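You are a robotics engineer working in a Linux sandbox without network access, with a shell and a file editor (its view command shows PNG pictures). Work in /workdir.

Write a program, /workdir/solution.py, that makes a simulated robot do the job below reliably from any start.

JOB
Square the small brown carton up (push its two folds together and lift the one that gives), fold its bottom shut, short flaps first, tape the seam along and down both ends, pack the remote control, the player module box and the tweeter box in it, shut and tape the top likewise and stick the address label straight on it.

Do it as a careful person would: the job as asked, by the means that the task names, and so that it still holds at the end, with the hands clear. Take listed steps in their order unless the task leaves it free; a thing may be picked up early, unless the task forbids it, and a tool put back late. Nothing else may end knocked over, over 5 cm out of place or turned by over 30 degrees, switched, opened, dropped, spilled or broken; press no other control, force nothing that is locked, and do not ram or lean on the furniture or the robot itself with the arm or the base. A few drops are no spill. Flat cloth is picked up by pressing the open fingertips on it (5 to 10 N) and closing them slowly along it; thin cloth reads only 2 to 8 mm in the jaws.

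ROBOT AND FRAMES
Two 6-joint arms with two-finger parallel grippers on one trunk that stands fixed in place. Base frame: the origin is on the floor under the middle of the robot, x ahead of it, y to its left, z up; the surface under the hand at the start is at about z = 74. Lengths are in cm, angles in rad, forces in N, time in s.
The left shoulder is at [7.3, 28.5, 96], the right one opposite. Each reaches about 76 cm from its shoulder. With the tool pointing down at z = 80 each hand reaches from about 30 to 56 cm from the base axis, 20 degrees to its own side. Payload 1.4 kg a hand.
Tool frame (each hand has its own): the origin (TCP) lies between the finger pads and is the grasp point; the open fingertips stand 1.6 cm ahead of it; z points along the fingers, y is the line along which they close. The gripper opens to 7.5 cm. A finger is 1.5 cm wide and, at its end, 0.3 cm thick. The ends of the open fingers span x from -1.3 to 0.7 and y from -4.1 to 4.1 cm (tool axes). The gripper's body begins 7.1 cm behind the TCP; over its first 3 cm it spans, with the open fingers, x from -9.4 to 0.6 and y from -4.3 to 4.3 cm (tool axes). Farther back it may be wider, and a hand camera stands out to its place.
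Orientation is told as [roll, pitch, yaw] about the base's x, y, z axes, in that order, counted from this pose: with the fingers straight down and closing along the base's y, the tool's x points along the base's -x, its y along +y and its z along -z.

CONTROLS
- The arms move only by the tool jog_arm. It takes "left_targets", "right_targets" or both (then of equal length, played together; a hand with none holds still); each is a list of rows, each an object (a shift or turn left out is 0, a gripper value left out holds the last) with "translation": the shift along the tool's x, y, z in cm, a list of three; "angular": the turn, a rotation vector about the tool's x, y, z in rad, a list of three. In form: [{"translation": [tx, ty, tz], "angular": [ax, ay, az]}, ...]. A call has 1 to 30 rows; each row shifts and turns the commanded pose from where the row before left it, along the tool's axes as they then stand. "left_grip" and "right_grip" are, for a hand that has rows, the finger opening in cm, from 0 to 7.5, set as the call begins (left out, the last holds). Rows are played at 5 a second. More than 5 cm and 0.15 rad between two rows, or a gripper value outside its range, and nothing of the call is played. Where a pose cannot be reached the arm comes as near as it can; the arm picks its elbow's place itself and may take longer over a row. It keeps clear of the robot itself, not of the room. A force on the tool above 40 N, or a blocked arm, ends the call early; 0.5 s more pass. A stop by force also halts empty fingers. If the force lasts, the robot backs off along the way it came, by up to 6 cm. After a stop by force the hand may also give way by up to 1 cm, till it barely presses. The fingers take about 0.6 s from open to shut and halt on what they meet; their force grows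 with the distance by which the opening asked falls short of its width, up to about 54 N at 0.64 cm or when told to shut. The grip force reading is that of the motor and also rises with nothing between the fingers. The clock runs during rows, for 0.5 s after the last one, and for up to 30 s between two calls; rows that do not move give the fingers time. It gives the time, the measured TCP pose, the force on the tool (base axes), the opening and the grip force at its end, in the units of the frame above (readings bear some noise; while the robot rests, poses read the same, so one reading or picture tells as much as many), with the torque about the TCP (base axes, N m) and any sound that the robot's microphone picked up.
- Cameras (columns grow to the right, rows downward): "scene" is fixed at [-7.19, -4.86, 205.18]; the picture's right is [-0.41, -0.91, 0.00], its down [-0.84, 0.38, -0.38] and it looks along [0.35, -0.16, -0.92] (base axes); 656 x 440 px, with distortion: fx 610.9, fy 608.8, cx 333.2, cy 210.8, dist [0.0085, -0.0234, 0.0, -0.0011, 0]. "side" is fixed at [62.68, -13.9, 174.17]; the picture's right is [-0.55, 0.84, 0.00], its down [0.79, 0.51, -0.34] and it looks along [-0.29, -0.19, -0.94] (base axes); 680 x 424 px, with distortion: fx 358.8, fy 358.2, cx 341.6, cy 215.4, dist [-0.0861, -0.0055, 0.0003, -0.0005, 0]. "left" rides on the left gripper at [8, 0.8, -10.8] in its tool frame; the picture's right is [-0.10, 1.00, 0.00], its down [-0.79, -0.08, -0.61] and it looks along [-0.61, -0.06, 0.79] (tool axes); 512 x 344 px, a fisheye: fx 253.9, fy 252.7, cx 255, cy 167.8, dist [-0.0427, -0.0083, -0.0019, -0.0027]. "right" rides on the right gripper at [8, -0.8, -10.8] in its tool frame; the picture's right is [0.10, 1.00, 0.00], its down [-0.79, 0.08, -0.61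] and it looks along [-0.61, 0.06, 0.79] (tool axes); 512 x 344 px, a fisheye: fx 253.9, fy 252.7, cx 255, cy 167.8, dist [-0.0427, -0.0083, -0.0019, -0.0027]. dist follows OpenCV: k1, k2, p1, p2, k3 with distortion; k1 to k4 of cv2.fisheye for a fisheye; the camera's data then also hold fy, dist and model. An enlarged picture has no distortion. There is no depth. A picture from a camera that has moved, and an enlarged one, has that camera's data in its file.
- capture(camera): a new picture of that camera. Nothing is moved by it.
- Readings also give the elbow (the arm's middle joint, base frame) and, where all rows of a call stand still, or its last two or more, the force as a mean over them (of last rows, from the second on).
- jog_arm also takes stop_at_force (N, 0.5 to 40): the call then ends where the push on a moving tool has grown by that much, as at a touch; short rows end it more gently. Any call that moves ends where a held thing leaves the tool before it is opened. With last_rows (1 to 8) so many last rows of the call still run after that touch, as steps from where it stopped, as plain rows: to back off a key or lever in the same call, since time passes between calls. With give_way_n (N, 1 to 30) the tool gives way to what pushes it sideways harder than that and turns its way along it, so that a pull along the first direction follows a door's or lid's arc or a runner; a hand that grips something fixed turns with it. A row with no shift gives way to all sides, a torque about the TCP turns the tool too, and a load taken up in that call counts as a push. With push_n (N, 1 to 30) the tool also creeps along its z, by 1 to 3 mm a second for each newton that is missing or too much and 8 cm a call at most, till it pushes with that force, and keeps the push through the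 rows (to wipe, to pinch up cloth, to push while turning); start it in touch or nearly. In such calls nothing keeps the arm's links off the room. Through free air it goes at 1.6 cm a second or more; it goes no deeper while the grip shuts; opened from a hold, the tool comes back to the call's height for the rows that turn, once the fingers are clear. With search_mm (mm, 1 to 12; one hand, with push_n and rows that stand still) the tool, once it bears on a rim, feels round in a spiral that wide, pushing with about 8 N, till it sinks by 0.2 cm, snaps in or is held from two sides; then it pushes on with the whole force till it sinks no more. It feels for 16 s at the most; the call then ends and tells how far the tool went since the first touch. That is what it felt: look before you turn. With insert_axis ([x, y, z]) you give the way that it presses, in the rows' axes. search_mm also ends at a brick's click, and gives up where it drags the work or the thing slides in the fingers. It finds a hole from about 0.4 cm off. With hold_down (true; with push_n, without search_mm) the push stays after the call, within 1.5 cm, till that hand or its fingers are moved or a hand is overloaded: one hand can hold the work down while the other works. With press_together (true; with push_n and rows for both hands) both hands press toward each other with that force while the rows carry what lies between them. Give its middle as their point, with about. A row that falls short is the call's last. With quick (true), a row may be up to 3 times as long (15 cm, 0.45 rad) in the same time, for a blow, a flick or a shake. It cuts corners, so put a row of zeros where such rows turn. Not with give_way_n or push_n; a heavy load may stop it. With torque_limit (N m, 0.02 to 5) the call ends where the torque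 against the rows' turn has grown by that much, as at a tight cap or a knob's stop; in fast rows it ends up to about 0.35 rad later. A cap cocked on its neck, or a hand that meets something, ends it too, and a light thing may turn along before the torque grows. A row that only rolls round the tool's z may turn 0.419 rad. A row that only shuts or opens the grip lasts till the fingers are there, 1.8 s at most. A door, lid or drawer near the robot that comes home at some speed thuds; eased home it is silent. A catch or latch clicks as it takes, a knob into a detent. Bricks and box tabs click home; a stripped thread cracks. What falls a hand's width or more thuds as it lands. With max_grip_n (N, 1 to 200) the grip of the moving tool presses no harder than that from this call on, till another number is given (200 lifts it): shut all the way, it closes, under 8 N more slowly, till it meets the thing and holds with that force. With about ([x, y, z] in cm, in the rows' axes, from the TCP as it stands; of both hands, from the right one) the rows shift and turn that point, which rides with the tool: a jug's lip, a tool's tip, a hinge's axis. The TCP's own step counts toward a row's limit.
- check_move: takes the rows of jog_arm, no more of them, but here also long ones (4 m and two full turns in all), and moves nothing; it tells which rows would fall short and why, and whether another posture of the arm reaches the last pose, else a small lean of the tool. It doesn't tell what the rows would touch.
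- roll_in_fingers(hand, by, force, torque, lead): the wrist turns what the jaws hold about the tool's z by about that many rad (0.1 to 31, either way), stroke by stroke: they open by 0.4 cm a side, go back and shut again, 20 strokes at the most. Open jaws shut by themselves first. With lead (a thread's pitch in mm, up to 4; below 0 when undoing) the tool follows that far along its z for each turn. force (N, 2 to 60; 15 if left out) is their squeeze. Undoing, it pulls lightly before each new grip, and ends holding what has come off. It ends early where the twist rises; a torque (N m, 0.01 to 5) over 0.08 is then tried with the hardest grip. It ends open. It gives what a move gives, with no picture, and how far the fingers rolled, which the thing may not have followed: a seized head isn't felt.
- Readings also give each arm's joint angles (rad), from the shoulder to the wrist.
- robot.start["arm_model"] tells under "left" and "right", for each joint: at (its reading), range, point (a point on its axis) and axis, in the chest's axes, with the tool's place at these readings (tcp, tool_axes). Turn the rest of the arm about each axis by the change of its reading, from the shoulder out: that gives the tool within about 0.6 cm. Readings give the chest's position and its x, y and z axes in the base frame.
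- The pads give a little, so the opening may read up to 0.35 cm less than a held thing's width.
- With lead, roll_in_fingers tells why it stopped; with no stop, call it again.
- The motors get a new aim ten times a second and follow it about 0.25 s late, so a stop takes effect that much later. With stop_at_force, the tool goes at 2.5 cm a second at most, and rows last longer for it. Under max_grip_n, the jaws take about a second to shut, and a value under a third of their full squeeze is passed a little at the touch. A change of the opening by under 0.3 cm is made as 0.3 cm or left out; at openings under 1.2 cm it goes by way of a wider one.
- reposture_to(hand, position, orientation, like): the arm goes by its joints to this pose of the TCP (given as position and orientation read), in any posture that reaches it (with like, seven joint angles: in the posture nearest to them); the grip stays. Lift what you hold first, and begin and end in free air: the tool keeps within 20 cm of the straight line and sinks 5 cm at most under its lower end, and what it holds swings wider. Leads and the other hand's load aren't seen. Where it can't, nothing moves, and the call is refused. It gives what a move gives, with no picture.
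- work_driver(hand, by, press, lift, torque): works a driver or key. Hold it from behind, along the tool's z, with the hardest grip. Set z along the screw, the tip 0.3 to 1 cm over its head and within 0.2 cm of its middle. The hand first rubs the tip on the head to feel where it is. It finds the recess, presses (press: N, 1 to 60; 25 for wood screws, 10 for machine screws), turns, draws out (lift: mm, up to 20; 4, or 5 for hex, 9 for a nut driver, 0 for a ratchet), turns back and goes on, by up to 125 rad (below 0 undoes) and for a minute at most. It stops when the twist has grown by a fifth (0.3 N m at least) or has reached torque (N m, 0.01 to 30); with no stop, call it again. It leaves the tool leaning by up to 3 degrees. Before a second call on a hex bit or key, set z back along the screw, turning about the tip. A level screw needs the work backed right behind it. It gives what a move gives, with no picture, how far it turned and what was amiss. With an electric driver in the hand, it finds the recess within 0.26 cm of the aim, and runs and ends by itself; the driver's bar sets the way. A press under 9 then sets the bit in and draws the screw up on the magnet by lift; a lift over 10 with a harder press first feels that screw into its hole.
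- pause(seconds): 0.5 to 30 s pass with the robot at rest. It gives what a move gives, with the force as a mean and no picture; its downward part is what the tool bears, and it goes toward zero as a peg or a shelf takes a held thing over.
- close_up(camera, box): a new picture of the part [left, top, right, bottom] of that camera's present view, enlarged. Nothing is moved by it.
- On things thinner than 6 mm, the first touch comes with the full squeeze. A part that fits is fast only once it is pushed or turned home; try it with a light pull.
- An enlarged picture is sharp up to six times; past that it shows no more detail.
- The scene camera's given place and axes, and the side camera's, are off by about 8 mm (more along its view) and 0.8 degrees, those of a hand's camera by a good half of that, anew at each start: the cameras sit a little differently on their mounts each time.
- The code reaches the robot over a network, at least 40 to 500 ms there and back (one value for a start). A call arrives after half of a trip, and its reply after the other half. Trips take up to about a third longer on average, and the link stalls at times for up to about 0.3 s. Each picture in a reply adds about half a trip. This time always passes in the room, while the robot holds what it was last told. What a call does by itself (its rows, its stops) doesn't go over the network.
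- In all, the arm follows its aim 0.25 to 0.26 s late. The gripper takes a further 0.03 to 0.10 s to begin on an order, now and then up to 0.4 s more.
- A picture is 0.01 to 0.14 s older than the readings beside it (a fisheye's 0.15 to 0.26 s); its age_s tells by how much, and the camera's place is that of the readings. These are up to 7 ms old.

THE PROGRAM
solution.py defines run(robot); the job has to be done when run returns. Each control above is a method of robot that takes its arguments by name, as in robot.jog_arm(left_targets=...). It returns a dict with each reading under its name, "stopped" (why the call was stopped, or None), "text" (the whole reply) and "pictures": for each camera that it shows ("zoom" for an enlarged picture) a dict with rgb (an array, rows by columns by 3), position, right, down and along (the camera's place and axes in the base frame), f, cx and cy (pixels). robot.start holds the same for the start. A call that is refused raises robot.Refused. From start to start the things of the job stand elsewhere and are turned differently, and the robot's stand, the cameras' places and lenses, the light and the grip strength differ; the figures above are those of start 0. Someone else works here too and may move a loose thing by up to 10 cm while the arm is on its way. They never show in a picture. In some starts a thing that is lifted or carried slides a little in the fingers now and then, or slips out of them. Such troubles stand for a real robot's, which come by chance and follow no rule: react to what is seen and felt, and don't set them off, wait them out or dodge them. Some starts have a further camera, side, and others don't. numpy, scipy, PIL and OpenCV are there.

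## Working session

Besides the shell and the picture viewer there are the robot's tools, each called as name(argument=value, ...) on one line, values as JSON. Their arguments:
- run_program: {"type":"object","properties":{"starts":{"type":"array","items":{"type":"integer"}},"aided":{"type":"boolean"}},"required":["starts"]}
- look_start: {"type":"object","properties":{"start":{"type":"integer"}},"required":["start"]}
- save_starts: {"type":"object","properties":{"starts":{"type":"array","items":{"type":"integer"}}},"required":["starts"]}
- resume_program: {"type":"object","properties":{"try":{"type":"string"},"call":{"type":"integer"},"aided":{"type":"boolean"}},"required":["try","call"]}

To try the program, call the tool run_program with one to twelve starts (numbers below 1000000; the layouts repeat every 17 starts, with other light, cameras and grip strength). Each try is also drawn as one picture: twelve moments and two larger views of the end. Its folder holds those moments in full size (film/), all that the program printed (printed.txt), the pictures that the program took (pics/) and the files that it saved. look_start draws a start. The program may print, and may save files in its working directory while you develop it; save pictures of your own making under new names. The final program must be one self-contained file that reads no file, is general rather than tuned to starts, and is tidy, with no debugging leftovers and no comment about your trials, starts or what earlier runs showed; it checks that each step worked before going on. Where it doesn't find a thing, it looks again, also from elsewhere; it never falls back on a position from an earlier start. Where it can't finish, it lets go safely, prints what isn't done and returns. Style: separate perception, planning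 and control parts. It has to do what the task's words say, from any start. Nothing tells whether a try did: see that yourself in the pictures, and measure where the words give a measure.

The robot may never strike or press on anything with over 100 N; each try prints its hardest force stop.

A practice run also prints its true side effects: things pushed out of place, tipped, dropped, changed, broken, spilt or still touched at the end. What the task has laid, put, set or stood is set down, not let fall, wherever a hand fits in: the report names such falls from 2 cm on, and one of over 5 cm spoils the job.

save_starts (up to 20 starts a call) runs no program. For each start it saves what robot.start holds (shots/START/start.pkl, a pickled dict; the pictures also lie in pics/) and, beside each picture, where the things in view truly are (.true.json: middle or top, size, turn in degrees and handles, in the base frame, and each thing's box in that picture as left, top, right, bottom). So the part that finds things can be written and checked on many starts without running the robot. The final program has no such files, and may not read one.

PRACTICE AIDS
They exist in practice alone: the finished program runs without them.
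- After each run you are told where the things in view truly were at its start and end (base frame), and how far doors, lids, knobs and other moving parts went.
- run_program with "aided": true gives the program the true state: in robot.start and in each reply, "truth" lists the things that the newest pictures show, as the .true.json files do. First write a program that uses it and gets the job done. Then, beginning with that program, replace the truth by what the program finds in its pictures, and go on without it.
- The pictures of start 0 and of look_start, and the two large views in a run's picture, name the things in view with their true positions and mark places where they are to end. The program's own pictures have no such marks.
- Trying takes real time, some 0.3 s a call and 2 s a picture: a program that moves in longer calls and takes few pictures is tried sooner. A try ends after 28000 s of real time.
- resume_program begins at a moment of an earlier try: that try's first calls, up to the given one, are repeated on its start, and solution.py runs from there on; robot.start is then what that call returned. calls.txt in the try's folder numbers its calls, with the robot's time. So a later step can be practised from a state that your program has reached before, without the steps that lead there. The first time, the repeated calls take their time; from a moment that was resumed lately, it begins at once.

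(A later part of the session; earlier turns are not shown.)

```bash
cd /workdir; cat src/d1_planning.py src/d2_plans.py
```

```text
# =============================================================================
# Planning: hand postures, and clear ways between them
# =============================================================================

AMPLE = 3.
# The nearer a part of the finger is to its tip, the closer it may come to things.
FINGER_SLACK = np.repeat([9, 3, 1.7, 1.7, .7, .7, .5, .3], 2)
CLOSE_SLACK = np.r_[FINGER_SLACK + 1.7, [2.] * 9]
NO_SLACK = np.zeros(0)
JOINT_LEVERS = np.array([40., 40, 35, 30, 30, 25])


class Trouble(Exception):
    """Something cannot be done, or did not go as planned."""


@dataclass
class Aim:
    """A tool pose, and the force and torque that the tool is to exert there."""
    pose: np.ndarray
    wrench: np.ndarray = field(default_factory=lambda: np.zeros(6))


def pushing(pose, force, point=TIP):
    return Aim(pose, wrench_at(pose, point, force))


def as_aims(way):
    return [aim if isinstance(aim, Aim) else Aim(aim) for aim in way]


class Ways:
    """Alternative ways for a hand to do something, as named stages of stacked aims or bare poses.

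    Besides the room, the arm has to avoid some parts of the thing that it works on.
    The swept points are those that this thing passes through.
    """

    def __init__(self, opening, liking, avoid=Boxes(), swept=np.zeros((0, 3)), load=None, slack=FINGER_SLACK, **stages):
        self.opening, self.avoid, self.swept, self.load, self.slack = opening, avoid, swept, load, slack
        self.stages = {name: as_aims(way) for name, way in stages.items()}
        aims = [aim for way in self.stages.values() for aim in way]
        self.poses = np.stack(np.broadcast_arrays(*(aim.pose for aim in aims)), 1)
        self.wrenches = np.stack([np.broadcast_to(aim.wrench, (len(self.poses), 6)) for aim in aims], 1)
        self.liking = np.broadcast_to(liking, len(self.poses))

    def stage(self, name, number):
        count = len(self.poses)
        return [Aim(np.broadcast_to(aim.pose, (count, 4, 4))[number], np.broadcast_to(aim.wrench, (count, 6))[number])
                for aim in self.stages[name]]


def chosen(ways, numbers):
    """For each stage of the ways with these numbers, each hand's aims."""
    return {name: {hand: ways[hand].stage(name, number) for hand, number in numbers.items()}
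            for name in next(iter(ways.values())).stages}


def displace(stages, hand, motion):
    """Move all aims of a hand by a small motion in the room."""
    for ways in stages.values():
        ways[hand] = [replace(aim, pose=motion @ aim.pose) for aim in ways[hand]]


def leeway(gaps):
    """The room that a gap amounts to where the robot keeps clear of itself by its own reckoning."""
    return 3 * (gaps - .6)


def arm_gaps(some, others, slack):
    """For each of an arm's balls, the room to those of the other arm."""
    gaps = ball_gaps(some, others)
    gaps[..., :len(slack)] += slack
    return np.minimum(gaps, leeway(ball_gaps(some[..., 4:], others[..., 4:])))


def clearances(balls, obstacles, others=None, slack=NO_SLACK):
    """How far each ball of an arm stays from the table, the robot, the obstacles and other balls."""
    gaps, reckoned = (obstacles + TRUNK + TABLE).gap(balls[..., :3]) - balls[..., 3], balls[..., :UPPER_ARM.start, 4:]
    gaps[..., :len(slack)] += slack
    gaps[..., UPPER_ARM] += [0, 3, 9]
    if others is not None:
        gaps = np.minimum(gaps, arm_gaps(balls, others, slack))
    loose = np.r_[:HAND_BALLS, UPPER_ARM.stop:balls.shape[-2]]
    for part, room in ((loose, ball_gaps(balls[..., loose, :], balls[..., UPPER_ARM, :]) + 1),
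                       (slice(HAND_BALLS), leeway(ball_gaps(reckoned[..., :HAND_BALLS, :], balls[..., UPPER_ARM, 4:]))),
                       (slice(UPPER_ARM.start), leeway(TRUNK.gap(reckoned[..., :3]) - reckoned[..., 3]))):
        gaps[..., part] = np.minimum(gaps[..., part], room)
    return gaps


def rate(arm, ways, obstacles, others):
    """The ways within reach, best first: their numbers, their least room and the arm's balls."""
    joints, room = arm.solve(ways.poses)
    room = np.minimum(room.min(1), (obstacles + TRUNK).gap(ways.swept).min(initial=AMPLE))
    numbers = np.argsort(-worth(room) - ways.liking)[:np.clip(np.sum(room > -.5), 10, 300)]
    lead = (1 + FLEX) * deflection(arm.hand, joints[numbers], ways.wrenches[numbers])
    balls = arm.balls(joints[numbers], ways.opening, ways.load, lead)
    room = np.minimum(room[numbers], clearances(balls, obstacles + ways.avoid, others, ways.slack).min((1, 2)))
    order = np.argsort(-worth(room) - ways.liking[numbers])[:16]
    return numbers[order], room[order], balls[order]


def worth(room):
    """Room is worth the more the scarcer it is."""
    return room + 4 * np.minimum(room, .7)


def choose(calibration, ways, obstacles, others=None):
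    """The number of the best way for each hand, and the least room that these leave."""
    rated = {hand: rate(calibration.arm(hand), options, obstacles, others) for hand, options in ways.items()}
    if len(rated) == 1:
        (hand, (numbers, room, _)), = rated.items()
        return {hand: numbers[0]}, room[0]
    (left, left_room, left_balls), (right, right_room, right_balls) = rated[LEFT], rated[RIGHT]
    gaps = arm_gaps(left_balls[:, None], right_balls[None], np.minimum(FINGER_SLACK, 1.5))
    room = np.minimum(np.minimum(left_room[:, None], right_room), gaps.min((2, 3)) - .5)
    i, j = peak(worth(room) + ways[LEFT].liking[left, None] + ways[RIGHT].liking[right])
    return {LEFT: left[i], RIGHT: right[j]}, room[i, j]


def stride(first, last):
    """About how far an arm's parts move between two sets of joint angles."""
    return norm((last - first) * JOINT_LEVERS)


def detours(arm, first, last):
    """Joint angles to pass through where the straight way is blocked."""
    ends = arm.pose(np.array([first, last]))
    up, back = grid([0, 4, 9, 15, 22], [0, 5, 10])
    raised, room = arm.solve((shift(z=up) @ ends[:, None] @ shift(z=-back)).reshape(-1, 4, 4))
    chance = np.random.default_rng(0)
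    between = first + chance.random((110, 1)) * (last - first)
    between += [0, -.25, -.1, 0, 0, 0] + chance.normal(size=(110, 6)) * np.linspace(.15, .7, 110)[:, None]
    return np.clip(np.concatenate([raised[room > -7], between]), JOINT_LOW + .08, JOINT_HIGH - .08)


def route(arm, first, last, opening, load, obstacles, others):
    """The corners of a clear way from one set of joint angles to another, or None."""
    def gaps(joints):
        return clearances(arm.balls(joints, opening, load), obstacles, others)

    def clear(joints, margin):
        eased = end_gaps + (min(.1, margin / 12) * stride(ends, joints[:, None]) - .5)[..., None]
        return np.all(gaps(joints) > np.minimum(eased.min(1), margin), 1)

    def passable(a, b, margin):
        return clear(np.linspace(a, b, int(stride(a, b) / 2) + 3), margin).all()

    ends = np.array([first, last])
    end_gaps = gaps(ends)
    if passable(first, last, 2.5):
        return ends
    for margin in (2.5, 1.2, .5):
        nodes = np.concatenate([ends, detours(arm, first, last)])
        nodes = nodes[clear(nodes, margin)]
        costs = stride(nodes[:, None], nodes) + 6
        proven = set()
        for _ in range(400):
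            before = dijkstra(costs, indices=1, return_predecessors=True)[1]
            if before[0] < 0:
                break
            way = [0]
            while way[-1] != 1:
                way.append(before[way[-1]])
            for a, b in set(zip(way, way[1:])) - proven:
                if not passable(nodes[a], nodes[b], margin):
                    costs[a, b] = costs[b, a] = 0
                    break
                proven.add((a, b))
            else:
                return nodes[way]
    return None


def viewing(target, ranges, slopes, bearings, rolls):
    """Tool poses that hold the hand's camera on a target, from all these places."""
    far, slope, bearing, roll = grid(ranges, slopes, bearings, rolls)
    return (at(target) @ posture(bearing, QUARTER - slope) @ shift(z=-far) @ turn(Z, roll)
            @ turn(Y, -np.arcsin(GAZE[0])) @ at(-Calibration.LENS))


def in_step(routes):
    """The routes with corners added, so that all take equally many steps."""
    lengths = {hand: np.r_[0, np.cumsum(stride(way[:-1], way[1:]) + 1e-6)] for hand, way in routes.items()}
    shares = np.unique(np.concatenate([length / length[-1] for length in lengths.values()]))
    return {hand: np.transpose([np.interp(shares * lengths[hand][-1], lengths[hand], angles) for angles in way.T])
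            for hand, way in routes.items()}


# =============================================================================
# Planning: what the hands do to the carton
# =============================================================================

def raised(pose, height):
    return shift(z=height) @ pose


def passing(points, first, poses):
    """Where points of a thing come to lie as it is moved from its first pose through others."""
    return np.concatenate([apply((pose @ inverse(first))[..., None, :, :], points) for pose in poses], -2)


def dragging(carton, goal, hands=HANDS):
    """A fingertip of each hand presses on the flat carton and slides it. One alone cannot turn it."""
    feet = blend(carton.foot, goal, [0, .33, .67, 1])
    along, across, tilt, lean = grid([0, 5, 9, 13], [-8, 0, 8], span(0, .75, .25), [0, .35])
    liking = -abs(along - 10 * (len(hands) - 1)) / 6 - abs(across) / 14 - tilt - lean
    ways = {}
    for hand in hands:
        postures = posture(bearing(hand, origin(goal)), tilt, SIDE[hand] * lean)
        poses = [touch(apply(foot, vec(SIDE[hand] * along, across, 1)), Z, postures) for foot in feet]
        ways[hand] = Ways(0, liking, ready=[raised(poses[0], 6)], press=[poses[0]],
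                          drag=[pushing(pose, -6 * Z) for pose in poses], leave=[poses[-1], raised(poses[-1], 5)])
    return ways


def lower_wall(carton):
    """The middle of the long wall that a lying carton rests on."""
    return carton.foot @ shift(-WIDTH / 2 * np.cos(carton.shear))


def squeezing(carton, higher=0.):
    """The fingertips push the two folds together, and the right one lifts its fold as it gives.

    A push opens the tube only between its two layers. So each hand leans outward and
    stands on the table with one finger, which puts the other one's edge at that height.
    """
    frame, lean, yaw = lower_wall(carton), .62, span(-.6, .6, .3)
    ways = {}
    for hand, side in SIDE.items():
        def fold(angle):
            return vec(side * LENGTH / 2, 0, CARD) + (side > 0) * WIDTH * vec(np.cos(angle), 0, np.sin(angle))

        def aim(angle, force=0., down=0., off=vec()):
            pose = frame @ tip_at(fold(angle) + off * [side, 1, 1], posture(QUARTER + yaw, 0, side * lean), edge)
            return pushing(pose, rotate(frame, -side * force * vec(np.cos(.41 * angle), 0, np.sin(.41 * angle)) - down * Z), edge)

        opening = max((fold(FLAT)[2] + higher) / np.sin(lean) - 2 * TIP_HALF[1], 0)
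        edge, rest = TIP + side * (opening / 2 + TIP_HALF[1]) * Y, 2. * (side < 0)
        ways[hand] = Ways(opening, -abs(yaw), ready=[aim(FLAT, off=vec(2, 0, 4))],
                          lower=[aim(FLAT, off=1.6 * X), aim(FLAT, down=4, off=1.6 * X)],
                          pinch=[aim(FLAT, 3, 4), aim(FLAT, 10, 4), aim(.17, 10, rest)],
                          squeeze=[aim(.17, 17, rest)], strain=[aim(.17, 25, rest)],
                          lift=[aim(*step, rest) for step in ((.22, 17), (.34, 15), (.52, 12), (.78, 8), (1.05, 5), (1.35, 4))],
                          leave=[aim(1.2), aim(.55), aim(.5, off=vec(2, 0, 2))])
    return ways


def bending(carton):
    """The right jaws straddle the upper right corner and bend the tube past square, by as much as it springs back.

    The left fingers keep it from sliding until the pressure from above does.
    """
    frame = lower_wall(carton)
    tilt, lean = grid(span(-.3, .6, .1), [-.1, 0, .1])
    opening = 4.5

    def corner(angle, force=vec(), off=vec()):
        point = vec(10 + 11.8 * np.cos(angle) + .5 * np.sin(angle), 0, .3 + 11.8 * np.sin(angle) - .3 * np.cos(angle))
        postures = posture(QUARTER, tilt, lean + np.arcsin(2.2 * np.sin(max(angle, QUARTER)) / opening))
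        return pushing(frame @ tip_at(point + off, postures, TIP - opening / 2 * Y), rotate(frame, force))

    def stop(off=vec(), force=vec()):
        return pushing(frame @ tip_at(vec(-10.4, 0, .4) + off, posture(QUARTER, tilt, lean - .6)), rotate(frame, force))

    start, liking = carton.shear, -abs(tilt - .1) - 8 * abs(lean)
    held, away = stop(force=vec(2, 0, -1)), stop(vec(-8, 0, 13))
    return {LEFT: Ways(0, liking, ready=[stop(vec(-2, 0, 3))], lower=[stop(vec(-1.2))], push=[held] * 4,
                       clear=[stop(vec(-2.5, 0, 1.5)), away], bend=[away] * 2, leave=[away] * 3),
            RIGHT: Ways(opening, liking, ready=[corner(start, off=vec(3.5, 0, 4))], lower=[corner(start, off=vec(2.5, 0, .5))],
                        push=[corner(angle, -2 * X, .7 * Z) for angle in np.linspace(start + .1, 1.71, 4)],
                        clear=[corner(1.75, vec(-2, 0, -6))] * 2, bend=[corner(angle, vec(-1, 0, -5)) for angle in (2.05, 2.42)],
                        leave=[corner(2.05), corner(1.55), corner(1.5, off=vec(2, 0, 4))])}


def clasp(side, reach, tilt, lean, swivel):
    """Tool poses, in a frame across the carton, with the fingertips on the wall at this side."""
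    return touch(side * reach * X, side * X, posture(QUARTER, tilt, side * lean) @ turn(Z, swivel))


def turning_over(carton, goal, shares, clearance):
    """Poses of the carton's middle as its near side goes up, with its lowest edge just above the table."""
    poses = blend(carton.foot, goal, shares) @ turn(X, -QUARTER * np.array(shares))
    rims = passing(carton.boxes().rim_points(), carton.middle, [poses])
    return raised(poses, TABLE_Z + np.array(clearance) - rims[..., 2].min(1))


def flap_grip(carton, flap, along, slant):
    """Tool poses with the jaws round a flap's edge, slanted along it to the right or away from the robot."""
    return carton.hinges()[flap] @ turn(Z, np.pi * (flap >= FAR)) @ shift(along, 0, FLAP - 1.4) @ posture(0, slant)


def raising(carton, goal, hand):
    """A hand lifts the lying carton by its upper near flap and stands it on its far edge.

    From there it tips upright with the flap loose between the jaws.
    """
    short, side = np.array([.3, .15, 0]), SIDE[hand]
    on_edge, *tipped = goal @ shift(y=-WIDTH / 2) @ turn(X, short - QUARTER) @ shift(0, -carton.rolled().height, WIDTH / 2)
    middles = [*turning_over(carton, goal @ shift(y=-5), [.1, .35, .55], [4.5, 4.5, 3.5]), raised(on_edge, 2.2), on_edge]
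    along, slant, slope = grid(span(0, 6, 1), span(.45, 1.05, .15), [.1, .2, .3])

    def grip(middle, pitch=0.):
        pose = inverse(carton.middle) @ flap_grip(carton, FAR, side * along, -side * slant) @ turn(Z, np.pi * (side > 0))
        return middle @ at(origin(pose)) @ turn(X, pitch) @ attitude(pose)
< truncated lines 309-375 >
...t)


def spreading(carton, flaps):
    """From inside, a fingertip of each hand bends one of two opposite flaps outward, so far that it springs back upright."""
    yaw, tilt, lean = grid(span(-.8, .8, .4), span(-.3, .6, .15), [0, .3, .6])
    ways = {}
    for (hand, side), flap in zip(SIDE.items(), flaps):
        postures = attitude(carton.foot) @ posture(QUARTER, tilt, side * lean) @ turn(Z, yaw + side * QUARTER * (flap % 2 == 0))

        def aim(angle, force=0., off=0.):
            face = carton.hinges()[flap] @ turn(X, -angle)
            inward = unit(rotate(face, Y) * [1, 1, 0])
            return pushing(touch(apply(face, vec(0, CARD / 2, FLAP)) + off * inward - 1.8 * Z, inward, postures), -force * inward)

        start = carton.flaps[flap]
        last = -.15 - .5 * np.clip(start, 0, .6)
        ways[hand] = Ways(0, -abs(yaw) - 3 * abs(tilt) - lean, ready=[raised(aim(start, off=1.8).pose, 5)], lower=[aim(start, off=1.8)],
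                          bend=[aim(angle, 1) for angle in np.linspace(start, last, 4)[1:]],
                          leave=[aim(0, off=1), raised(aim(0, off=1.5).pose, 5)])
    return ways


def tucking(carton):
    """Each hand folds a short flap in. Pushing against each other, the flat fingertips also square the tube."""
    carton = replace(carton, shear=QUARTER)
    tilt, lean = grid(span(0, .5, .1), [.5, .65])
    ways = {}
    for hand, side in SIDE.items():
        def aim(angle, force=0., off=0., radius=4.5):
            angle = max(angle, min(carton.flaps[END[hand]], 1.05))
            return on_flap(carton, END[hand], angle, posture(QUARTER, tilt, side * lean), vec(-side, off, radius), force)

        ways[hand] = Ways(0, -abs(tilt - .2) - abs(lean - .5 - .15 * (side < 0)), carton.boxes().without(4 + LEFT_END, 4 + RIGHT_END),
                          slack=CLOSE_SLACK, ready=[aim(-.3, off=2.5, radius=7)], lower=[aim(-.3, off=1.2), aim(-.3)],
                          fold=[aim(angle, 1) for angle in (.2, .55, .95, 1.4, 1.9)], ease=[aim(1.75, 3)],
                          leave=[aim(1.5), aim(1.05, off=3) if side > 0 else aim(1.5, off=4, radius=1.5)])
    return ways


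def holding(carton):
    """The right hand pushes its short flap flat again with one finger, and so gets the other one onto the left flap."""
    tilt = span(0, .3, .06)
    postures = posture(QUARTER, tilt)
    middle = carton.top @ touch(vec(0, .2, -CARD), Z, postures)

    def aim(angle, force=0., off=0.):
        return on_flap(carton, RIGHT_END, angle, postures, vec(-.5, off, 4.8), force, TIP - 3.9 * Y)

    return {RIGHT: Ways(WIDE_OPEN, -6 * abs(tilt - .18), carton.boxes().without(4 + LEFT_END, 4 + RIGHT_END), slack=CLOSE_SLACK,
                        ready=[aim(1.05, off=2.5)],
                        fold=[aim(1.05), aim(1.5, 2), *(pushing(middle, rotate(carton.foot, vec(-1.2, .4, -down))) for down in (2.5, 6))],
                        leave=[middle, middle @ shift(z=-9)])}


def creasing(carton):
    """The left hand pinches the near flap's corner from the side and turns the flap in over the short ones.

    It bears down as if on the carton's middle, which keeps that from tipping.
    """
    lean, flip = grid(span(1.2, 1.6, .1), [0, np.pi])

    def corner(angle, force=0., back=0.):
        pose = carton.hinges()[NEAR] @ turn(X, -angle) @ shift(-8.6, 0, 5.2) @ posture(0, lean) @ turn(Z, flip) @ shift(z=-back)
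        return pushing(pose, -force * Z, apply(inverse(pose) @ carton.top, -6 * X))

    start = carton.flaps[NEAR]
    return {LEFT: Ways(4.5, -lean, ready=[corner(start, back=5.5)], reach=[corner(start)],
                       start=[corner(.26, 2), corner(.52, 3), corner(.75, 4)], finish=[corner(1.05, 4)],
                       back=[corner(.8), corner(.58)], leave=[corner(.58, back=5)])}


def closing_far(carton):
    """The right fingertips push the far flap flat, while the left ones push back low on the near flap.

    First the near flap has to get the short ones down, or the far one jams on them.
    """
    start, resting = carton.flaps[FAR], carton.flaps[NEAR]
    backed = max(resting + .25, .8)
    steep = 6.5 * vec(0, np.cos(backed + .22), -np.sin(backed + .22))
    angles = np.linspace(min(start + .2, 1.3), QUARTER + .06, 6)
    yaw, tilt, lean = grid(span(.7, 2.3, .4), span(-.5, .5, .2), span(.3, .9, .2))
    postures = posture(yaw, tilt, lean)

    def far(angle, force=0., off=0.):
        return on_flap(carton, FAR, angle, postures, vec(-.5, off, 4.8), force)

    def near(angle, force=0., off=0.):
        return on_flap(carton, NEAR, angle, posture(yaw - .7, tilt + .5, .3 - lean), vec(0, off, 3.7 if backed < 1 else 2.5), force)

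    fingers = place_balls(far(.3).pose, np.vstack([FINGER_BALLS[3:], GRIPPER_BALLS]))
    crowded = np.maximum(fingers[..., 3] - carton.folded({FAR: .3}).boxes().gap(fingers[..., :3]), 0).max(1)
    return {LEFT: Ways(0, -abs(lean - .7) - abs(tilt), carton.folded({NEAR: backed}).boxes(), slack=CLOSE_SLACK,
                       ready=[near(resting, off=3)], touch=[near(resting), pushing(near(backed).pose, rotate(carton.foot, steep))],
                       fold=[near(backed, np.cos(angle) / np.cos(min(backed, .9))) for angle in angles],
                       leave=[near(resting, off=3)] * 2),
            RIGHT: Ways(0, -abs(lean - .6) - 2 * tilt - 2 * crowded, carton.boxes().without(4 + FAR, 4 + LEFT_END, 4 + RIGHT_END),
                        ready=[far(start, off=2.5)], touch=[far(start), far(start, .75 * steep[1])],
                        fold=[far(angle, 1) for angle in angles],
                        leave=[far(QUARTER), raised(far(QUARTER).pose, 3) @ shift(z=-5)])}


def pressing(carton):
    """The left hand pushes the near flap flat with one finger, and holds the lid shut with one on either flap."""
    tilt, yaw = grid(span(.5, .9, .1), [-.2, 0, .2])
    opening, postures = 4., posture(yaw, tilt)
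    finger, start = TIP - (opening / 2 + .15) * Y, min(carton.flaps[NEAR], QUARTER)
    shut = carton.top @ touch(vec(-3.6, 0, 0), Z, postures)

    def near(share, force=0., off=0.):
        return on_flap(carton, NEAR, start + share * (QUARTER - start), postures, vec(-3.6, off, 5.3), force, finger)

    return {LEFT: Ways(opening, -3 * abs(tilt - .8) - 3 * abs(yaw), ready=[raised(near(0, off=1.5).pose, 3)],
                       lower=[near(0, off=1.2), near(0)], fold=[near(share, 1) for share in (.35, .7, 1)],
                       press=[pushing(shut, -17 * Z)], brace=[pushing(shut, rotate(carton.foot, vec(3, 0, -17)))],
                       leave=[shut, raised(shut, 3) @ shift(z=-3), at(rotate(carton.foot, vec(-13, 0, 7))) @ shut])}


GUN_TILT = .3


def gun_grip(tilt):
    """The tool's pose in the frame of the gun, on the handle and with the camera toward the roller."""
    return shift(-3.9, HANDLE_Y, -.6) @ posture(np.pi, -tilt)


def taping(carton, held=inverse(GUN_LYING @ gun_grip(GUN_TILT))):
    """The roller runs up the right end wall, over the edge and along the seam past its middle. Lifting it cuts the tape."""
    upright, trailing = grid(span(1.4, 1.9, .1), span(.9, 1.9, .2))
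    grip = inverse(held @ GUN_LYING)
    wall, roller = LENGTH / 2 + CARD + ROLLER_RADIUS, apply(inverse(grip), ROLLER)

    def gun(along, height, force=vec(), share=0.):
        pose = carton.top @ shift(along, 0, height) @ turn(Y, upright + share * (trailing - upright)) @ turn(X, QUARTER)
        return pushing(pose @ at(-ROLLER) @ grip, rotate(carton.foot, force), roller)

    down = vec(-1.5, 0, -11)
    return {RIGHT: Ways(HANDLE_WIDTH, -3 * abs(upright - 1.5) - abs(trailing - 1.3), carton.boxes(),
                        ready=[gun(wall + 3, -6)], touch=[gun(wall, -6), gun(wall, -6, -6.5 * X)],
                        climb=[gun(wall, -1.5, vec(-6.5, 0, 1)), gun(wall - .3, -1, -2 * X), gun(wall - .3, 1, vec(-1.5, 0, 2)),
                               gun(10, 2.3, Z), gun(8.8, 2.3)],
                        press=[gun(8.8, ROLLER_RADIUS, vec(-.5, 0, -11)), gun(4, ROLLER_RADIUS, down)],
                        roll=[gun(-4, ROLLER_RADIUS, down, 1)],
                        cut=[gun(-4, ROLLER_RADIUS, -X, 1), gun(-4.5, 11, share=1)])}


# =============================================================================
# Planning: what the hands do to the other things
# =============================================================================

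def taking_gun(place):
    """The right hand lifts the gun by its handle."""
    tilt = GUN_TILT + span(-.1, .1, .1)
    grips = place @ GUN_LYING @ gun_grip(tilt)
    return {RIGHT: Ways(5, -5 * abs(tilt - GUN_TILT), ready=[raised(grips, 7)], lower=[grips], lift=[raised(grips, 8)])}


def laying(hand, load, place):
    """The hand sets its load down, just as it holds it."""
    pose = place[None] @ inverse(load.pose)
    return {hand: Ways(5, 0, ready=[raised(pose, 6)], leave=[raised(pose, 6)],
                       set_down=[raised(pose, 1), pushing(pose, -load.weight * Z, apply(load.pose, load.balance))])}


def shifting_gun(place, goal):
    """The right hand slides and turns the gun on the table by the knob on its hub."""
    yaw, tilt = grid(span(-3, 3, .4), [0, .15, .3])
    feet = blend(place, goal, span(0, 1, .2))
    poses = [foot @ GUN_LYING @ touch(HUB, Z, posture(yaw, tilt)) for foot in feet]
    swept = passing(bulk(GUN, place).rim_points() * [1, 1, 0] + TABLE_Z * Z, place, feet[1:])
    return {RIGHT: Ways(5, -3 * tilt, swept=swept, ready=[raised(poses[0], 6)], lower=[poses[0], pushing(poses[0], -3 * Z)],
                        slide=poses, leave=[raised(poses[-1], 5)])}


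def goods_grip(name, yaw=0., tilt=0., lean=0., short=0.):
    """The tool's pose, in the frame of a thing's foot, that holds it across its width, so far short of its middle."""
    return turn(Z, yaw) @ touch(vec(-short, 0, max(GOODS[name][0][2] - 1.9, .2) + 2 * abs(lean)), Z, posture(0, tilt, lean), TIP * Z)


def taking(name, liking, grips, **later):
    return Ways(min(GOODS[name][0][1] + 2.4, WIDE_OPEN), liking, slack=np.minimum(FINGER_SLACK, 2) + .5,
                ready=[raised(grips, 3) @ shift(z=-4)], lower=[grips], lift=[raised(grips, 4) @ shift(z=-2)], **later)


def packing_grip(name, yaw=0.):
    """A grip near one end and with the camera raised, in which the hand fits into the carton."""
    return goods_grip(name, yaw, -.3, short=max(GOODS[name][0][0] / 2 - 3.5, .8))


def grasping(place, hand, name):
    """The hand takes a thing to pack it."""
    return {hand: taking(name, 0, place @ packing_grip(name, symmetries(name)))}


def carrying(hand, name, place, goal):
    """The hand takes a thing, at a slant if need be, and sets it down elsewhere."""
    yaw, tilt, lean, short, end = grid(symmetries(name), span(-.2, 1, .15), [-.15, 0, .15], [0, GOODS[name][0][0] / 4], [0, np.pi])
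    grips, drops = place @ goods_grip(name, yaw, tilt, lean, short), goal @ goods_grip(name, yaw + end, tilt, lean, short)
    return {hand: taking(name, -abs(tilt) - 8 * abs(lean) - .3 * short, grips, set_down=[raised(drops, 6), drops])}


# How far across the carton and how high in it each thing goes, in the order of packing.
BERTHS = {'remote control': vec(0, -2.6, 0), 'player module box': vec(0, 2.6, .5), 'tweeter box': vec(0, -2.5, 1.9)}


def stowing(carton, hand, name):
    """The hand lowers a thing through the middle of the mouth, and leans to reach its berth at one side.

    Once its body is past the one short flap, it makes way for the camera.
    """
    grip, (_, across, height) = packing_grip(name), BERTHS[name] + 2 * CARD * Z
    middle = FLAP / 2 * (np.sin(carton.flaps[NEAR]) - np.sin(carton.flaps[FAR]))

    def inside(up, share=1.):
        along = np.interp(height + up + grip[2, 3], [4.5, 6.5], [-3.2, -4.5])
        lean = share * (across + .8) / 18
        return (carton.foot @ shift(0, middle + share * (across - middle), height + up + 2 * abs(lean)) @ turn(X, lean)
                @ turn(Z, [0, np.pi]) @ shift(along - grip[0, 3]) @ grip)

    way = [inside(19 - height, 0), inside(5, 0), inside(3.5, .5), inside(1.7)]
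    return {hand: Ways(GOODS[name][0][1], 0, carton.boxes(), slack=np.full(HAND_BALLS - 1, 2.), ready=way[:1], lower=way[1:],
                       set_down=[pushing(inside(0), -1.5 * Z)], leave=way[::-1])}


def label_grip(slope, roll, skew):
    """The tool's pose, in the label's frame, with the jaws above and below its free end."""
    return shift(-LABEL_HOLD) @ posture(skew, QUARTER - slope) @ turn(Z, roll)


def peeling(place, hand, roll, skew, avoid=Boxes()):
    """The hand pinches the label's free end and draws it off the feeder."""
    slope = span(.25, .55, .1)

    def grip(back=0., up=0.):
        return place @ shift(-back, 0, LABEL_Z + .6 + up) @ label_grip(slope, roll, skew)

    return {hand: Ways(3, -5 * abs(slope - .45), avoid, ready=[grip(5, 1)], reach=[grip()], peel=[grip(8), grip(9, 3)])}


def label_seat(carton, hand, half):
    """The label's pose on one half of the lid, when it is laid from the end at this hand."""
    return carton.top @ shift(y=3.4 * half) @ turn(Z, np.pi * (hand == RIGHT))


def dab(hand, point):
    """Poses that put a fingertip on a point from above, and the liking for them."""
    yaw, tilt, lean = grid(span(-1.2, 1.2, .4), [0, .3, .6], span(-.6, .6, .3))
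    return touch(point, Z, posture(bearing(hand, point) + yaw, tilt, lean)), -abs(yaw) / 2 - tilt - abs(lean)


def labelling(carton, hand, roll, skew, half):
    """One hand lays the label on its seat, and lets go while the other one holds it down."""
    seat, slope = label_seat(carton, hand, half), span(.4, .6, .1)
    lay = seat @ shift(z=1 + 1.6 * np.sin(slope)) @ label_grip(slope, roll, skew)
    away, (finger, liking) = lay @ shift(z=-5), dab(OTHER[hand], apply(seat, 2 * X))
    pressed = pushing(finger, -5 * Z)
    return {hand: Ways(0, -5 * abs(slope - .5), ready=[raised(lay, 7)], lay=[lay], press=[lay] * 2, free=[away], leave=[raised(away, 3)]),
            OTHER[hand]: Ways(0, liking, ready=[raised(finger, 13)], lay=[raised(finger, 4)], press=[finger, pressed], free=[pressed],
                              leave=[raised(finger, 4)])}


def smoothing(carton, label, hand):
    """A fingertip dabs the label, at this pose on the lid, down all over."""
    seat = carton.top @ label
    finger, liking = dab(hand, origin(seat))
    spots = at(rotate(seat, vec([0, -3.5, -3.5, 3.5, 3.5], [0, -1.6, 1.6, 1.6, -1.6])))[:, None] @ finger
    return {hand: Ways(0, liking, ready=[raised(finger, 4)],
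                       **{f'dab {number}': [raised(spot, 2), spot, pushing(spot, -7 * Z), pushing(spot, -7 * Z), raised(spot, 2.5)]
                          for number, spot in enumerate(spots)})}


def backing_off(hand, pose, opening):
    """The hand draws back and up from what it touches."""
    back, up = grid([0, 2.5, 5], [2, 5])
    return {hand: Ways(opening, .6 * back + .1 * up, leave=[raised(pose @ shift(z=-back), up)])}
```

```bash
cd /workdir; cat src/e_control.py src/f_work.py
```

```text
# =============================================================================
# Control
# =============================================================================

ROW_SHIFT, ROW_TURN = 4.4, .132
# Friction keeps a joint this far behind its command.
JOINT_LAG = .004


@dataclass
class Load:
    """A thing in a hand: its foot in the tool's frame, and from that its balls and centre of weight."""
    name: str
    pose: np.ndarray
    width: float
    shape: np.ndarray
    weight: float = 0.
    balance: np.ndarray = field(default_factory=vec)

    @property
    def balls(self):
        return place_balls(self.pose, self.shape)


class Arms:
    """Moves the hands to true poses. The joints are springs, so a force is a command beyond the pose."""

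    def __init__(self, robot, calibration):
        self.robot, self.calibration = robot, calibration
        self.readings = robot.start
        self.commands = {hand: read_pose(robot.start, hand) for hand in HANDS}
        self.aims = {hand: Aim(self.commands[hand]) for hand in HANDS}
        self.lags = {hand: np.zeros(6) for hand in HANDS}
        self.loads = {}

    def joints(self, hand):
        return read_joints(self.readings, hand)

    def bent(self, hand):
        """The joint angles with what the links give under their load."""
        joints, wrench = self.joints(hand), self.aims[hand].wrench + self._weight(hand, self.aims[hand].pose)
        return joints - FLEX * deflection(hand, joints, wrench)

    def pose(self, hand):
        return self.calibration.arm(hand).pose(self.bent(hand))

    def miss(self, hand, point=TIP):
        """Where a point of the tool is, from where it is aimed."""
        return apply(self.pose(hand), point) - apply(self.aims[hand].pose, point)

    def opening(self, hand):
        return self.readings[hand + '_grip_width']

    def holds(self, hand):
        return hand in self.loads and abs(self.opening(hand) - self.loads[hand].width) < .8

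    def load_balls(self, hand):
        return self.loads[hand].balls if hand in self.loads else None

    def balls(self, hand):
        return self.calibration.arm(hand).balls(self.joints(hand), self.opening(hand), self.load_balls(hand))

    def force(self, hand, point=TIP):
        """The force that a point of the tool exerts, judged by how far the joints trail their command."""
        read, pose = self.joints(hand), read_pose(self.readings, hand)
        trail = solve_joints(hand, self.commands[hand])[0] - self._resting_command(hand)
        per_newton = deflection(hand, read, wrench_at(pose, point, np.eye(3)))
        weights = np.sqrt(JOINT_STIFFNESS)
        return np.linalg.lstsq((per_newton * weights).T, trail * weights, rcond=None)[0]

    def move(self, ways, pace=1., grips=None, **options):
        """Take each hand in straight lines through its aims (or bare poses), both hands in step."""
        count = max(len(way) for way in ways.values())
        corners = {}
        for hand, way in ways.items():
            aims = as_aims(way)
            corners[hand] = [self.aims[hand]] + aims + aims[-1:] * (count - len(aims))
        poses, wrenches = {hand: [] for hand in ways}, {hand: [] for hand in ways}
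        for index in range(count):
            pieces = int(max(self._rows(aims[index].pose, aims[index + 1].pose) for aims in corners.values()) * 1.05) + 1
            shares = np.arange(1, pieces + 1) / pieces
            for hand, aims in corners.items():
                first, last = aims[index:index + 2]
                poses[hand].extend(blend(first.pose, last.pose, shares))
                wrenches[hand].extend(first.wrench + shares[:, None] * (last.wrench - first.wrench))
        self.aims.update({hand: aims[-1] for hand, aims in corners.items()})
        self._play({hand: self._command_joints(hand, np.array(poses[hand]), np.array(wrenches[hand])) for hand in ways},
                   pace, grips, options)

    def push(self, ways, force):
        """Go through aims whose wrenches are those for one newton, with the force that it takes to keep up with them.

        The force is a first guess, and the last one is returned.
        """
        for aims in zip(*ways.values()):
            aims = dict(zip(ways, aims))
            for _ in range(4):
                self.move({hand: [Aim(aim.pose, force * aim.wrench)] for hand, aim in aims.items()}, .3)
                lag = -sum(self.miss(hand) @ aim.wrench[:3] for hand, aim in aims.items())
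                give = sum(deflection(hand, self.joints(hand), aim.wrench) ** 2 @ JOINT_STIFFNESS for hand, aim in aims.items())
                force = np.clip(force + np.clip(.7 * lag / give, -2, 2), 1, 12)
                if lag < .4 * len(aims):
                    break
        return force

    def nudge(self, hand, direction):
        """Overcome the friction that keeps a pressing hand off its aim along a direction."""
        for _ in range(3):
            aim, off = self.aims[hand], self.miss(hand) @ direction
            if abs(off) > .3:
                self.move({hand: [Aim(aim.pose, aim.wrench + wrench_at(aim.pose, TIP, np.clip(-1.5 * off, -1, 1) * direction))]})

    def lower(self, hand, way):
        """Go down through aims in short steps, and tell whether nothing held the hand up."""
        for aim in as_aims(way):
            first = self.aims[hand].pose
            for pose in blend(first, aim.pose, np.linspace(0, 1, int(distance(first, aim.pose)[0] / 2.2) + 2)[1:]):
                self.move({hand: [pose]}, .3)
                if self.miss(hand)[2] > 1.2:
                    return False
        return True

    def follow(self, routes, pace=1., grips=None):
        """Take the hands through free air by way of these joint angles."""
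        poses = {hand: self.calibration.arm(hand).pose(joints) for hand, joints in routes.items()}
        self.aims.update({hand: Aim(way[-1]) for hand, way in poses.items()})
        self._play({hand: self._command_joints(hand, way, np.zeros(6)) for hand, way in poses.items()}, pace, grips, {})
        self.trim(*routes)

    def grip(self, openings, force=200):
        """Set the jaws, and wait until they are there."""
        self.move({hand: [self.aims[hand]] * 3 for hand in openings}, grips=openings, max_grip_n=force)

    def shut(self, force, *hands):
        """Shut the jaws until they press, and return the least opening that is left."""
        self.grip(dict.fromkeys(hands, 0), force)
        for _ in range(3):
            if any(self.readings[hand + '_grip_force'] < 9 and self.opening(hand) > .12 for hand in hands):
                self.move({hand: [self.aims[hand]] * 2 for hand in hands})
        return min(map(self.opening, hands))

    def trim(self, *hands):
        """In free air a hand rests close to its command, which keeps the record of that from drifting."""
        for hand in hands:
            resting = tool_pose(hand, self._resting_command(hand))
            apart, turned = distance(self.commands[hand], resting)
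            self.commands[hand] = blend(self.commands[hand], resting, .6 if apart < 1 and turned < .05 else 1.)

    def _resting_command(self, hand):
        read = self.joints(hand)
        return read + self.lags[hand] + deflection(hand, read, self._weight(hand, self.aims[hand].pose))

    @staticmethod
    def _rows(first, last):
        apart, turned = distance(first, last)
        return np.maximum(apart / ROW_SHIFT, turned / ROW_TURN)

    def _weight(self, hand, pose):
        load = self.loads.get(hand)
        return np.zeros(6) if load is None else wrench_at(pose, apply(load.pose, load.balance), load.weight * Z)

    def _command_joints(self, hand, poses, wrenches):
        """Where a joint would pass its limit, the tool gives up its direction and keeps its tip in place."""
        arm, tips = self.calibration.arm(hand), apply(poses, TIP)
        for _ in range(6):
            joints = arm.solve(poses)[0]
            lead = (1 + FLEX) * deflection(hand, joints, wrenches + self._weight(hand, poses))
            commanded = np.clip(joints + lead, JOINT_LOW + [.03, .03, .35, .03, .03, .03], JOINT_HIGH - .03)
            if np.allclose(commanded, joints + lead):
                break
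            poses = tip_at(tips, attitude(arm.pose(commanded - lead)))
        last = solve_joints(hand, self.commands[hand])[0] - self.lags[hand]
        for joints, step in zip(commanded, np.diff(commanded, axis=0, prepend=[last])):
            self.lags[hand] = np.clip(self.lags[hand] + step, -JOINT_LAG, JOINT_LAG)
            joints += self.lags[hand]
        return commanded

    def _play(self, paths, pace, grips, options):
        """Cut ways through commanded joint angles into rows, and play them."""
        paths = {hand: np.vstack([solve_joints(hand, self.commands[hand])[0], path]) for hand, path in paths.items()}
        fine = [tool_pose(hand, np.linspace(path[:-1], path[1:], 9)) for hand, path in paths.items()]
        counts = np.max([8 * self._rows(poses[:-1], poses[1:]).max(0) for poses in fine], 0) // pace + 1
        poses = {hand: tool_pose(hand, np.concatenate([np.linspace(a, b, int(count) + 1)[1:]
                                                       for a, b, count in zip(path, path[1:], counts)]))
                 for hand, path in paths.items()}
        for start in range(0, int(counts.sum()), 30):
            self._jog({hand: np.concatenate([[self.commands[hand]], way[start:start + 30]]) for hand, way in poses.items()},
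                      {hand + '_grip': float(np.clip(opening, 0, WIDE_OPEN)) for hand, opening in (grips or {}).items()} | options)

    def _jog(self, ways, arguments):
        """Play one call through commanded poses, and keep track of where it leaves the commands."""
        for hand, way in ways.items():
            arguments[hand + '_targets'] = [{'translation': origin(row).tolist(), 'angular': rotation_vector(row).tolist()}
                                            for row in inverse(way[:-1]) @ way[1:]]
        try:
            self.readings = self.robot.jog_arm(**arguments)
        except self.robot.Refused as refusal:
            self._give_up(f'a move was refused ({refusal})')
        if self.readings['stopped']:
            self.commands = {hand: read_pose(self.readings, hand) for hand in HANDS}
            self._give_up(f'a move was stopped ({self.readings["stopped"]})')
        shorts = re.findall(r'(left|right) hand out of reach.*?row (\d+).*?short by ([\d.]+) cm', self.readings['text'])
        row = min(int(short[1]) for short in shorts) if shorts else len(way) - 1
        self.commands.update({hand: way[row] for hand, way in ways.items()})
        for hand, _, short in shorts:
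            resting = tool_pose(hand, self._resting_command(hand))
            apart = distance(self.commands[hand], resting)[0]
            self.commands[hand] = blend(self.commands[hand], resting, min(float(short) / (apart + .01), 1))
        if any(float(short[2]) > 2 for short in shorts):
            self._give_up('a hand does not reach its aim')
        if row < len(way) - 1:
            self._jog({hand: np.concatenate([blend(self.commands[hand], way[row + 1], [0, .5]), way[row + 1:]])
                       for hand, way in ways.items()}, arguments)

    def _give_up(self, reason):
        self.aims = {hand: Aim(self.pose(hand)) for hand in HANDS}
        raise Trouble(reason)


# =============================================================================
# The job: seeing, planning and moving put together
# =============================================================================

class Work:
    def __init__(self, robot):
        self.calibration = Calibration()
        self.arms = Arms(robot, self.calibration)
        self.eyes = Eyes(robot, self.arms, self.calibration)
        self.world = World()
        self.spot = self.bed = self.gun_home = self.label_hold = None
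        self.outcomes = []

    def choose(self, ways, *without):
        """The numbers of the best ways, and their room. A single hand also keeps clear of the other one."""
        others = None if len(ways) == 2 else self.arms.balls(OTHER[next(iter(ways))])
        return choose(self.calibration, ways, self.world.obstacles(*without), others)

    def room(self, ways, *without):
        return choose(self.calibration, ways, self.world.obstacles(*without))[1]

    def plan(self, ways):
        """The stages of the best ways to work on the carton."""
        return chosen(ways, self.choose(ways, 'carton')[0])

    def approach(self, name, *plans, busy=False):
        """Take the hands to where the first good plan for a thing begins, and see that the thing is still there.

        Returns the plan's stages. A hand that has no part in it makes way, unless it is busy.
        """
        def made(plan):
            return plan(self.world.carton if name == 'carton' else self.world.places[name])

        for _ in range(3):
            rated = []
            for plan in plans:
                ways = made(plan)
                rated.append((*(self.choose(ways, name) if busy else choose(self.calibration, ways, self.world.obstacles(name))), plan))
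                if rated[-1][1] > 1:
                    break
            numbers, room, plan = max(rated, key=lambda rating: rating[1])
            if room < -1.5:
                raise Trouble(f'the hands have no room at the {name}')
            ways, before = made(plan), self.world.place(name)
            self.go_to(ways, numbers, busy)
            self.look(name, stay=busy)
            apart, turned = distance(before, self.world.place(name))
            if apart < 2.5 and turned < .25:
                stages = chosen(made(plan), numbers)
                if apart + 10 * turned > .7:
                    self.arms.move(stages['ready'])
                return stages
        raise Trouble(f'the {name} does not stay in its place')

    def go_to(self, ways, numbers, busy=False):
        """Take the hands to the first poses of these ways."""
        goals = {hand: ways[hand].poses[number, 0] for hand, number in numbers.items()}
        grips = {hand: ways[hand].opening for hand in ways if hand not in self.arms.loads}
        if len(ways) == 1 and not busy:
            (hand, number), = numbers.items()
            arm = self.calibration.arm(hand)
            joints, swept = arm.solve(ways[hand].poses[number])[0], np.tile(np.pad(ways[hand].swept[::7], [(0, 0), (0, 1)]), 2)
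            for coming in (joints[:1], np.linspace(self.arms.joints(hand), joints[0], 6)):
                needed = np.vstack([*arm.balls(np.vstack([coming, joints]), WIDE_OPEN), swept])
                if ball_gaps(self.arms.balls(OTHER[hand]), needed).min() < 6 + len(coming):
                    goals[OTHER[hand]] = self.view(OTHER[hand], origin(goals[hand]), 38, others=needed + [0, 0, 0, 4 + len(coming)] * 2)
                if self.routes(goals, grips):
                    break
        self.travel(goals, grips)

    def play(self, stages, **paces):
        for name, pace in paces.items():
            self.arms.move(stages[name], pace)

    def release(self, hand, place, opening):
        """Open the jaws, and note where their load is left."""
        name = self.arms.loads.pop(hand).name
        self.world.held.discard(name)
        self.world.places[name] = place
        self.arms.aims[hand] = Aim(self.arms.aims[hand].pose)
        self.arms.grip({hand: opening})

    def regard(self, hand):
        """See how its load now lies in a hand."""
        load = self.arms.loads[hand]
        load.pose = fit_held(load.name, load.pose, *self.eyes.take(hand), self.calibration)
        return load

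    def routes(self, goals, grips):
        """Clear routes of the hands to poses: one move for both if they can go together, else one for each, or none."""
        arms, obstacles = self.arms, self.world.obstacles()
        openings = {hand: max(arms.opening(hand), grips.get(hand, 0)) for hand in HANDS}

        def balls(hand, joints):
            return self.calibration.arm(hand).balls(joints, openings[hand], arms.load_balls(hand))

        def routed(hand, others):
            arm = self.calibration.arm(hand)
            goal = np.clip(arm.solve(goals[hand])[0], JOINT_LOW, JOINT_HIGH)
            return route(arm, arms.joints(hand), goal, openings[hand], arms.load_balls(hand), obstacles, balls(OTHER[hand], others))

        for first in goals:
            second = OTHER[first]
            routes = {first: routed(first, arms.joints(second))}
            if routes[first] is not None and second in goals:
                routes[second] = routed(second, routes[first][-1])
            if any(way is None for way in routes.values()):
                continue
            if second in goals:
                together = in_step(routes)
                gaps = ball_gaps(*(balls(hand, np.linspace(way[:-1], way[1:], 20)) for hand, way in together.items())).min(-1)
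                if gaps.min() > min(3, gaps[0, 0] - .3, gaps[-1, -1] - .3):
                    return [{hand: way[1:] for hand, way in together.items()}]
                if ball_gaps(balls(first, routes[first][-1]), balls(second, routes[second][0])).min() < min(2, gaps[-1, -1] - .3):
                    continue
            return [{hand: way[1:]} for hand, way in routes.items()]
        return []

    def travel(self, goals, grips=None):
        """Take the hands through free air to poses."""
        grips = grips or {}
        moves = self.routes(goals, grips)
        if not moves:
            raise Trouble('there is no clear way for the hands')
        for ways in moves:
            self.arms.follow(ways, .55 if self.arms.loads.keys() & ways else 1., {hand: grips[hand] for hand in grips.keys() & ways})

    def view(self, hand, target, far, liking=lambda joints: 0, others=None):
        """A pose from which the hand's camera sees a point, clear of other balls or else of the other arm."""
        poses = viewing(target, far * np.array([.9, 1.05, 1.2, 1.5, 2]), span(.6, 1.5, .15),
                        bearing(hand, target) + span(-1.4, 1.4, .35), span(-1, 1, .5))
        joints = self.calibration.arm(hand).solve(poses)[0]
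        eyes, screens = apply(poses, Calibration.LENS), self.world.obstacles('carton') + TRUNK
        hidden = np.mean([screens.hide(target + vec(aside, 0, 8), eyes) for aside in (-5, 0, 5)], 0)
        remote = np.maximum(norm(eyes - target) / far - 1.2, 0)
        ways = Ways(WIDE_OPEN, liking(joints) - stride(joints, self.arms.joints(hand)) / 80 - 6 * hidden - 12 * remote,
                    load=self.arms.load_balls(hand), slack=np.full(HAND_BALLS, -2.), look=[poses])
        others = self.arms.balls(OTHER[hand]) if others is None else others
        return poses[choose(self.calibration, {hand: ways}, self.world.obstacles(), others)[0][hand]]

    def look_around(self, targets=None, far=38):
        """Pictures from all cameras, with those of the hands on a point each, by default on either side of the table."""
        targets = targets or {LEFT: apply(self.world.table, vec(20, 22)), RIGHT: apply(self.world.table, vec(88, 22))}
        left, arm = self.view(LEFT, targets[LEFT], far, others=np.array([[30, -50, 105, 22.] * 2])), self.calibration.arm(LEFT)
        right = self.view(RIGHT, targets[RIGHT], far, others=arm.balls(arm.solve(left)[0], WIDE_OPEN))
        self.travel({LEFT: left, RIGHT: right})
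        return self.eyes.take(*HANDS, *self.eyes.fixed)

    def peer(self, target, direction):
        """Pictures of a point, with the right hand's camera in this direction from it."""
        def liking(joints):
            return 15 * unit(apply(tool_pose(RIGHT, joints), Calibration.LENS) - target) @ unit(direction)

        self.travel({RIGHT: self.view(RIGHT, target, 30, liking)})
        return self.eyes.watch(target, 25)

    def watch(self, name):
        middle = origin(self.world.carton.middle if name == 'carton' else self.world.places[name])
        return self.eyes.watch(middle, 25 if name == 'carton' else 20)

    def sight(self, name, pictures, first=False):
        """Find a thing in pictures: where it was or, failing that, anywhere on the table."""
        return any(recognise(self.world, name, pictures, self.calibration, anywhere) for anywhere in (False, True)[first:])

    def glance(self, name):
        return self.sight(name, self.watch(name))

    def look(self, name, stay=False):
        """See where a thing is now. Unless the hands have to stay, they look from elsewhere if need be."""
        if not self.glance(name) and not stay:
            self.seek(name, self.eyes.take(*self.eyes.fixed))

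    def seek(self, name, pictures, first=False):
        """Find a thing in these pictures or in further ones from other places."""
        if self.sight(name, pictures, first):
            return
        tries = [] if first else [dict.fromkeys(HANDS, origin(self.world.place(name)))]
        tries += [{hand: apply(self.world.table, vec(52 + SIDE[hand] * aside, deep)) for hand in HANDS}
                  for aside, deep in ((25, 30), (10, 18), (40, 12))]
        if not any(self.sight(name, self.look_around(targets, 32), first) for targets in tries):
            raise Trouble(f'the {name} is nowhere to be seen')

    def foresee(self, *outcomes):
        """Note the states in which the next moves may leave the carton, the intended one first."""
        self.outcomes = outcomes

    def judge(self):
        """See which of the foreseen states the carton is in, and return the pictures that show it."""
        world, outcomes = self.world, self.outcomes or [self.world.carton]
        world.carton, target = outcomes[0], origin(outcomes[0].middle)
        pictures = self.eyes.watch(target, 25)
        for attempt in range(3):
            if attempt == 2:
                pictures = self.look_around(dict.fromkeys(HANDS, target))
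            carton, estimate = find_carton(world, outcomes, pictures, self.calibration, anywhere=attempt > 0)
            if estimate.support > .45 - .03 * attempt:
                world.carton, self.calibration.errors, self.outcomes = carton, estimate.errors, []
                return pictures
        raise Trouble('the carton is not as expected')

    def check_flaps(self, angles):
        """See that the carton is in its place, with these flaps folded about so far."""
        world = self.world
        world.carton, pictures = world.carton.folded(angles), self.watch('carton')
        recognise(world, 'carton', pictures, self.calibration)
        seen = read_flaps(world, pictures)
        if any(seen.flaps[flap] < min(angle, QUARTER) - .3 for flap, angle in angles.items()):
            world.carton = seen
            raise Trouble('a flap does not fold')
```

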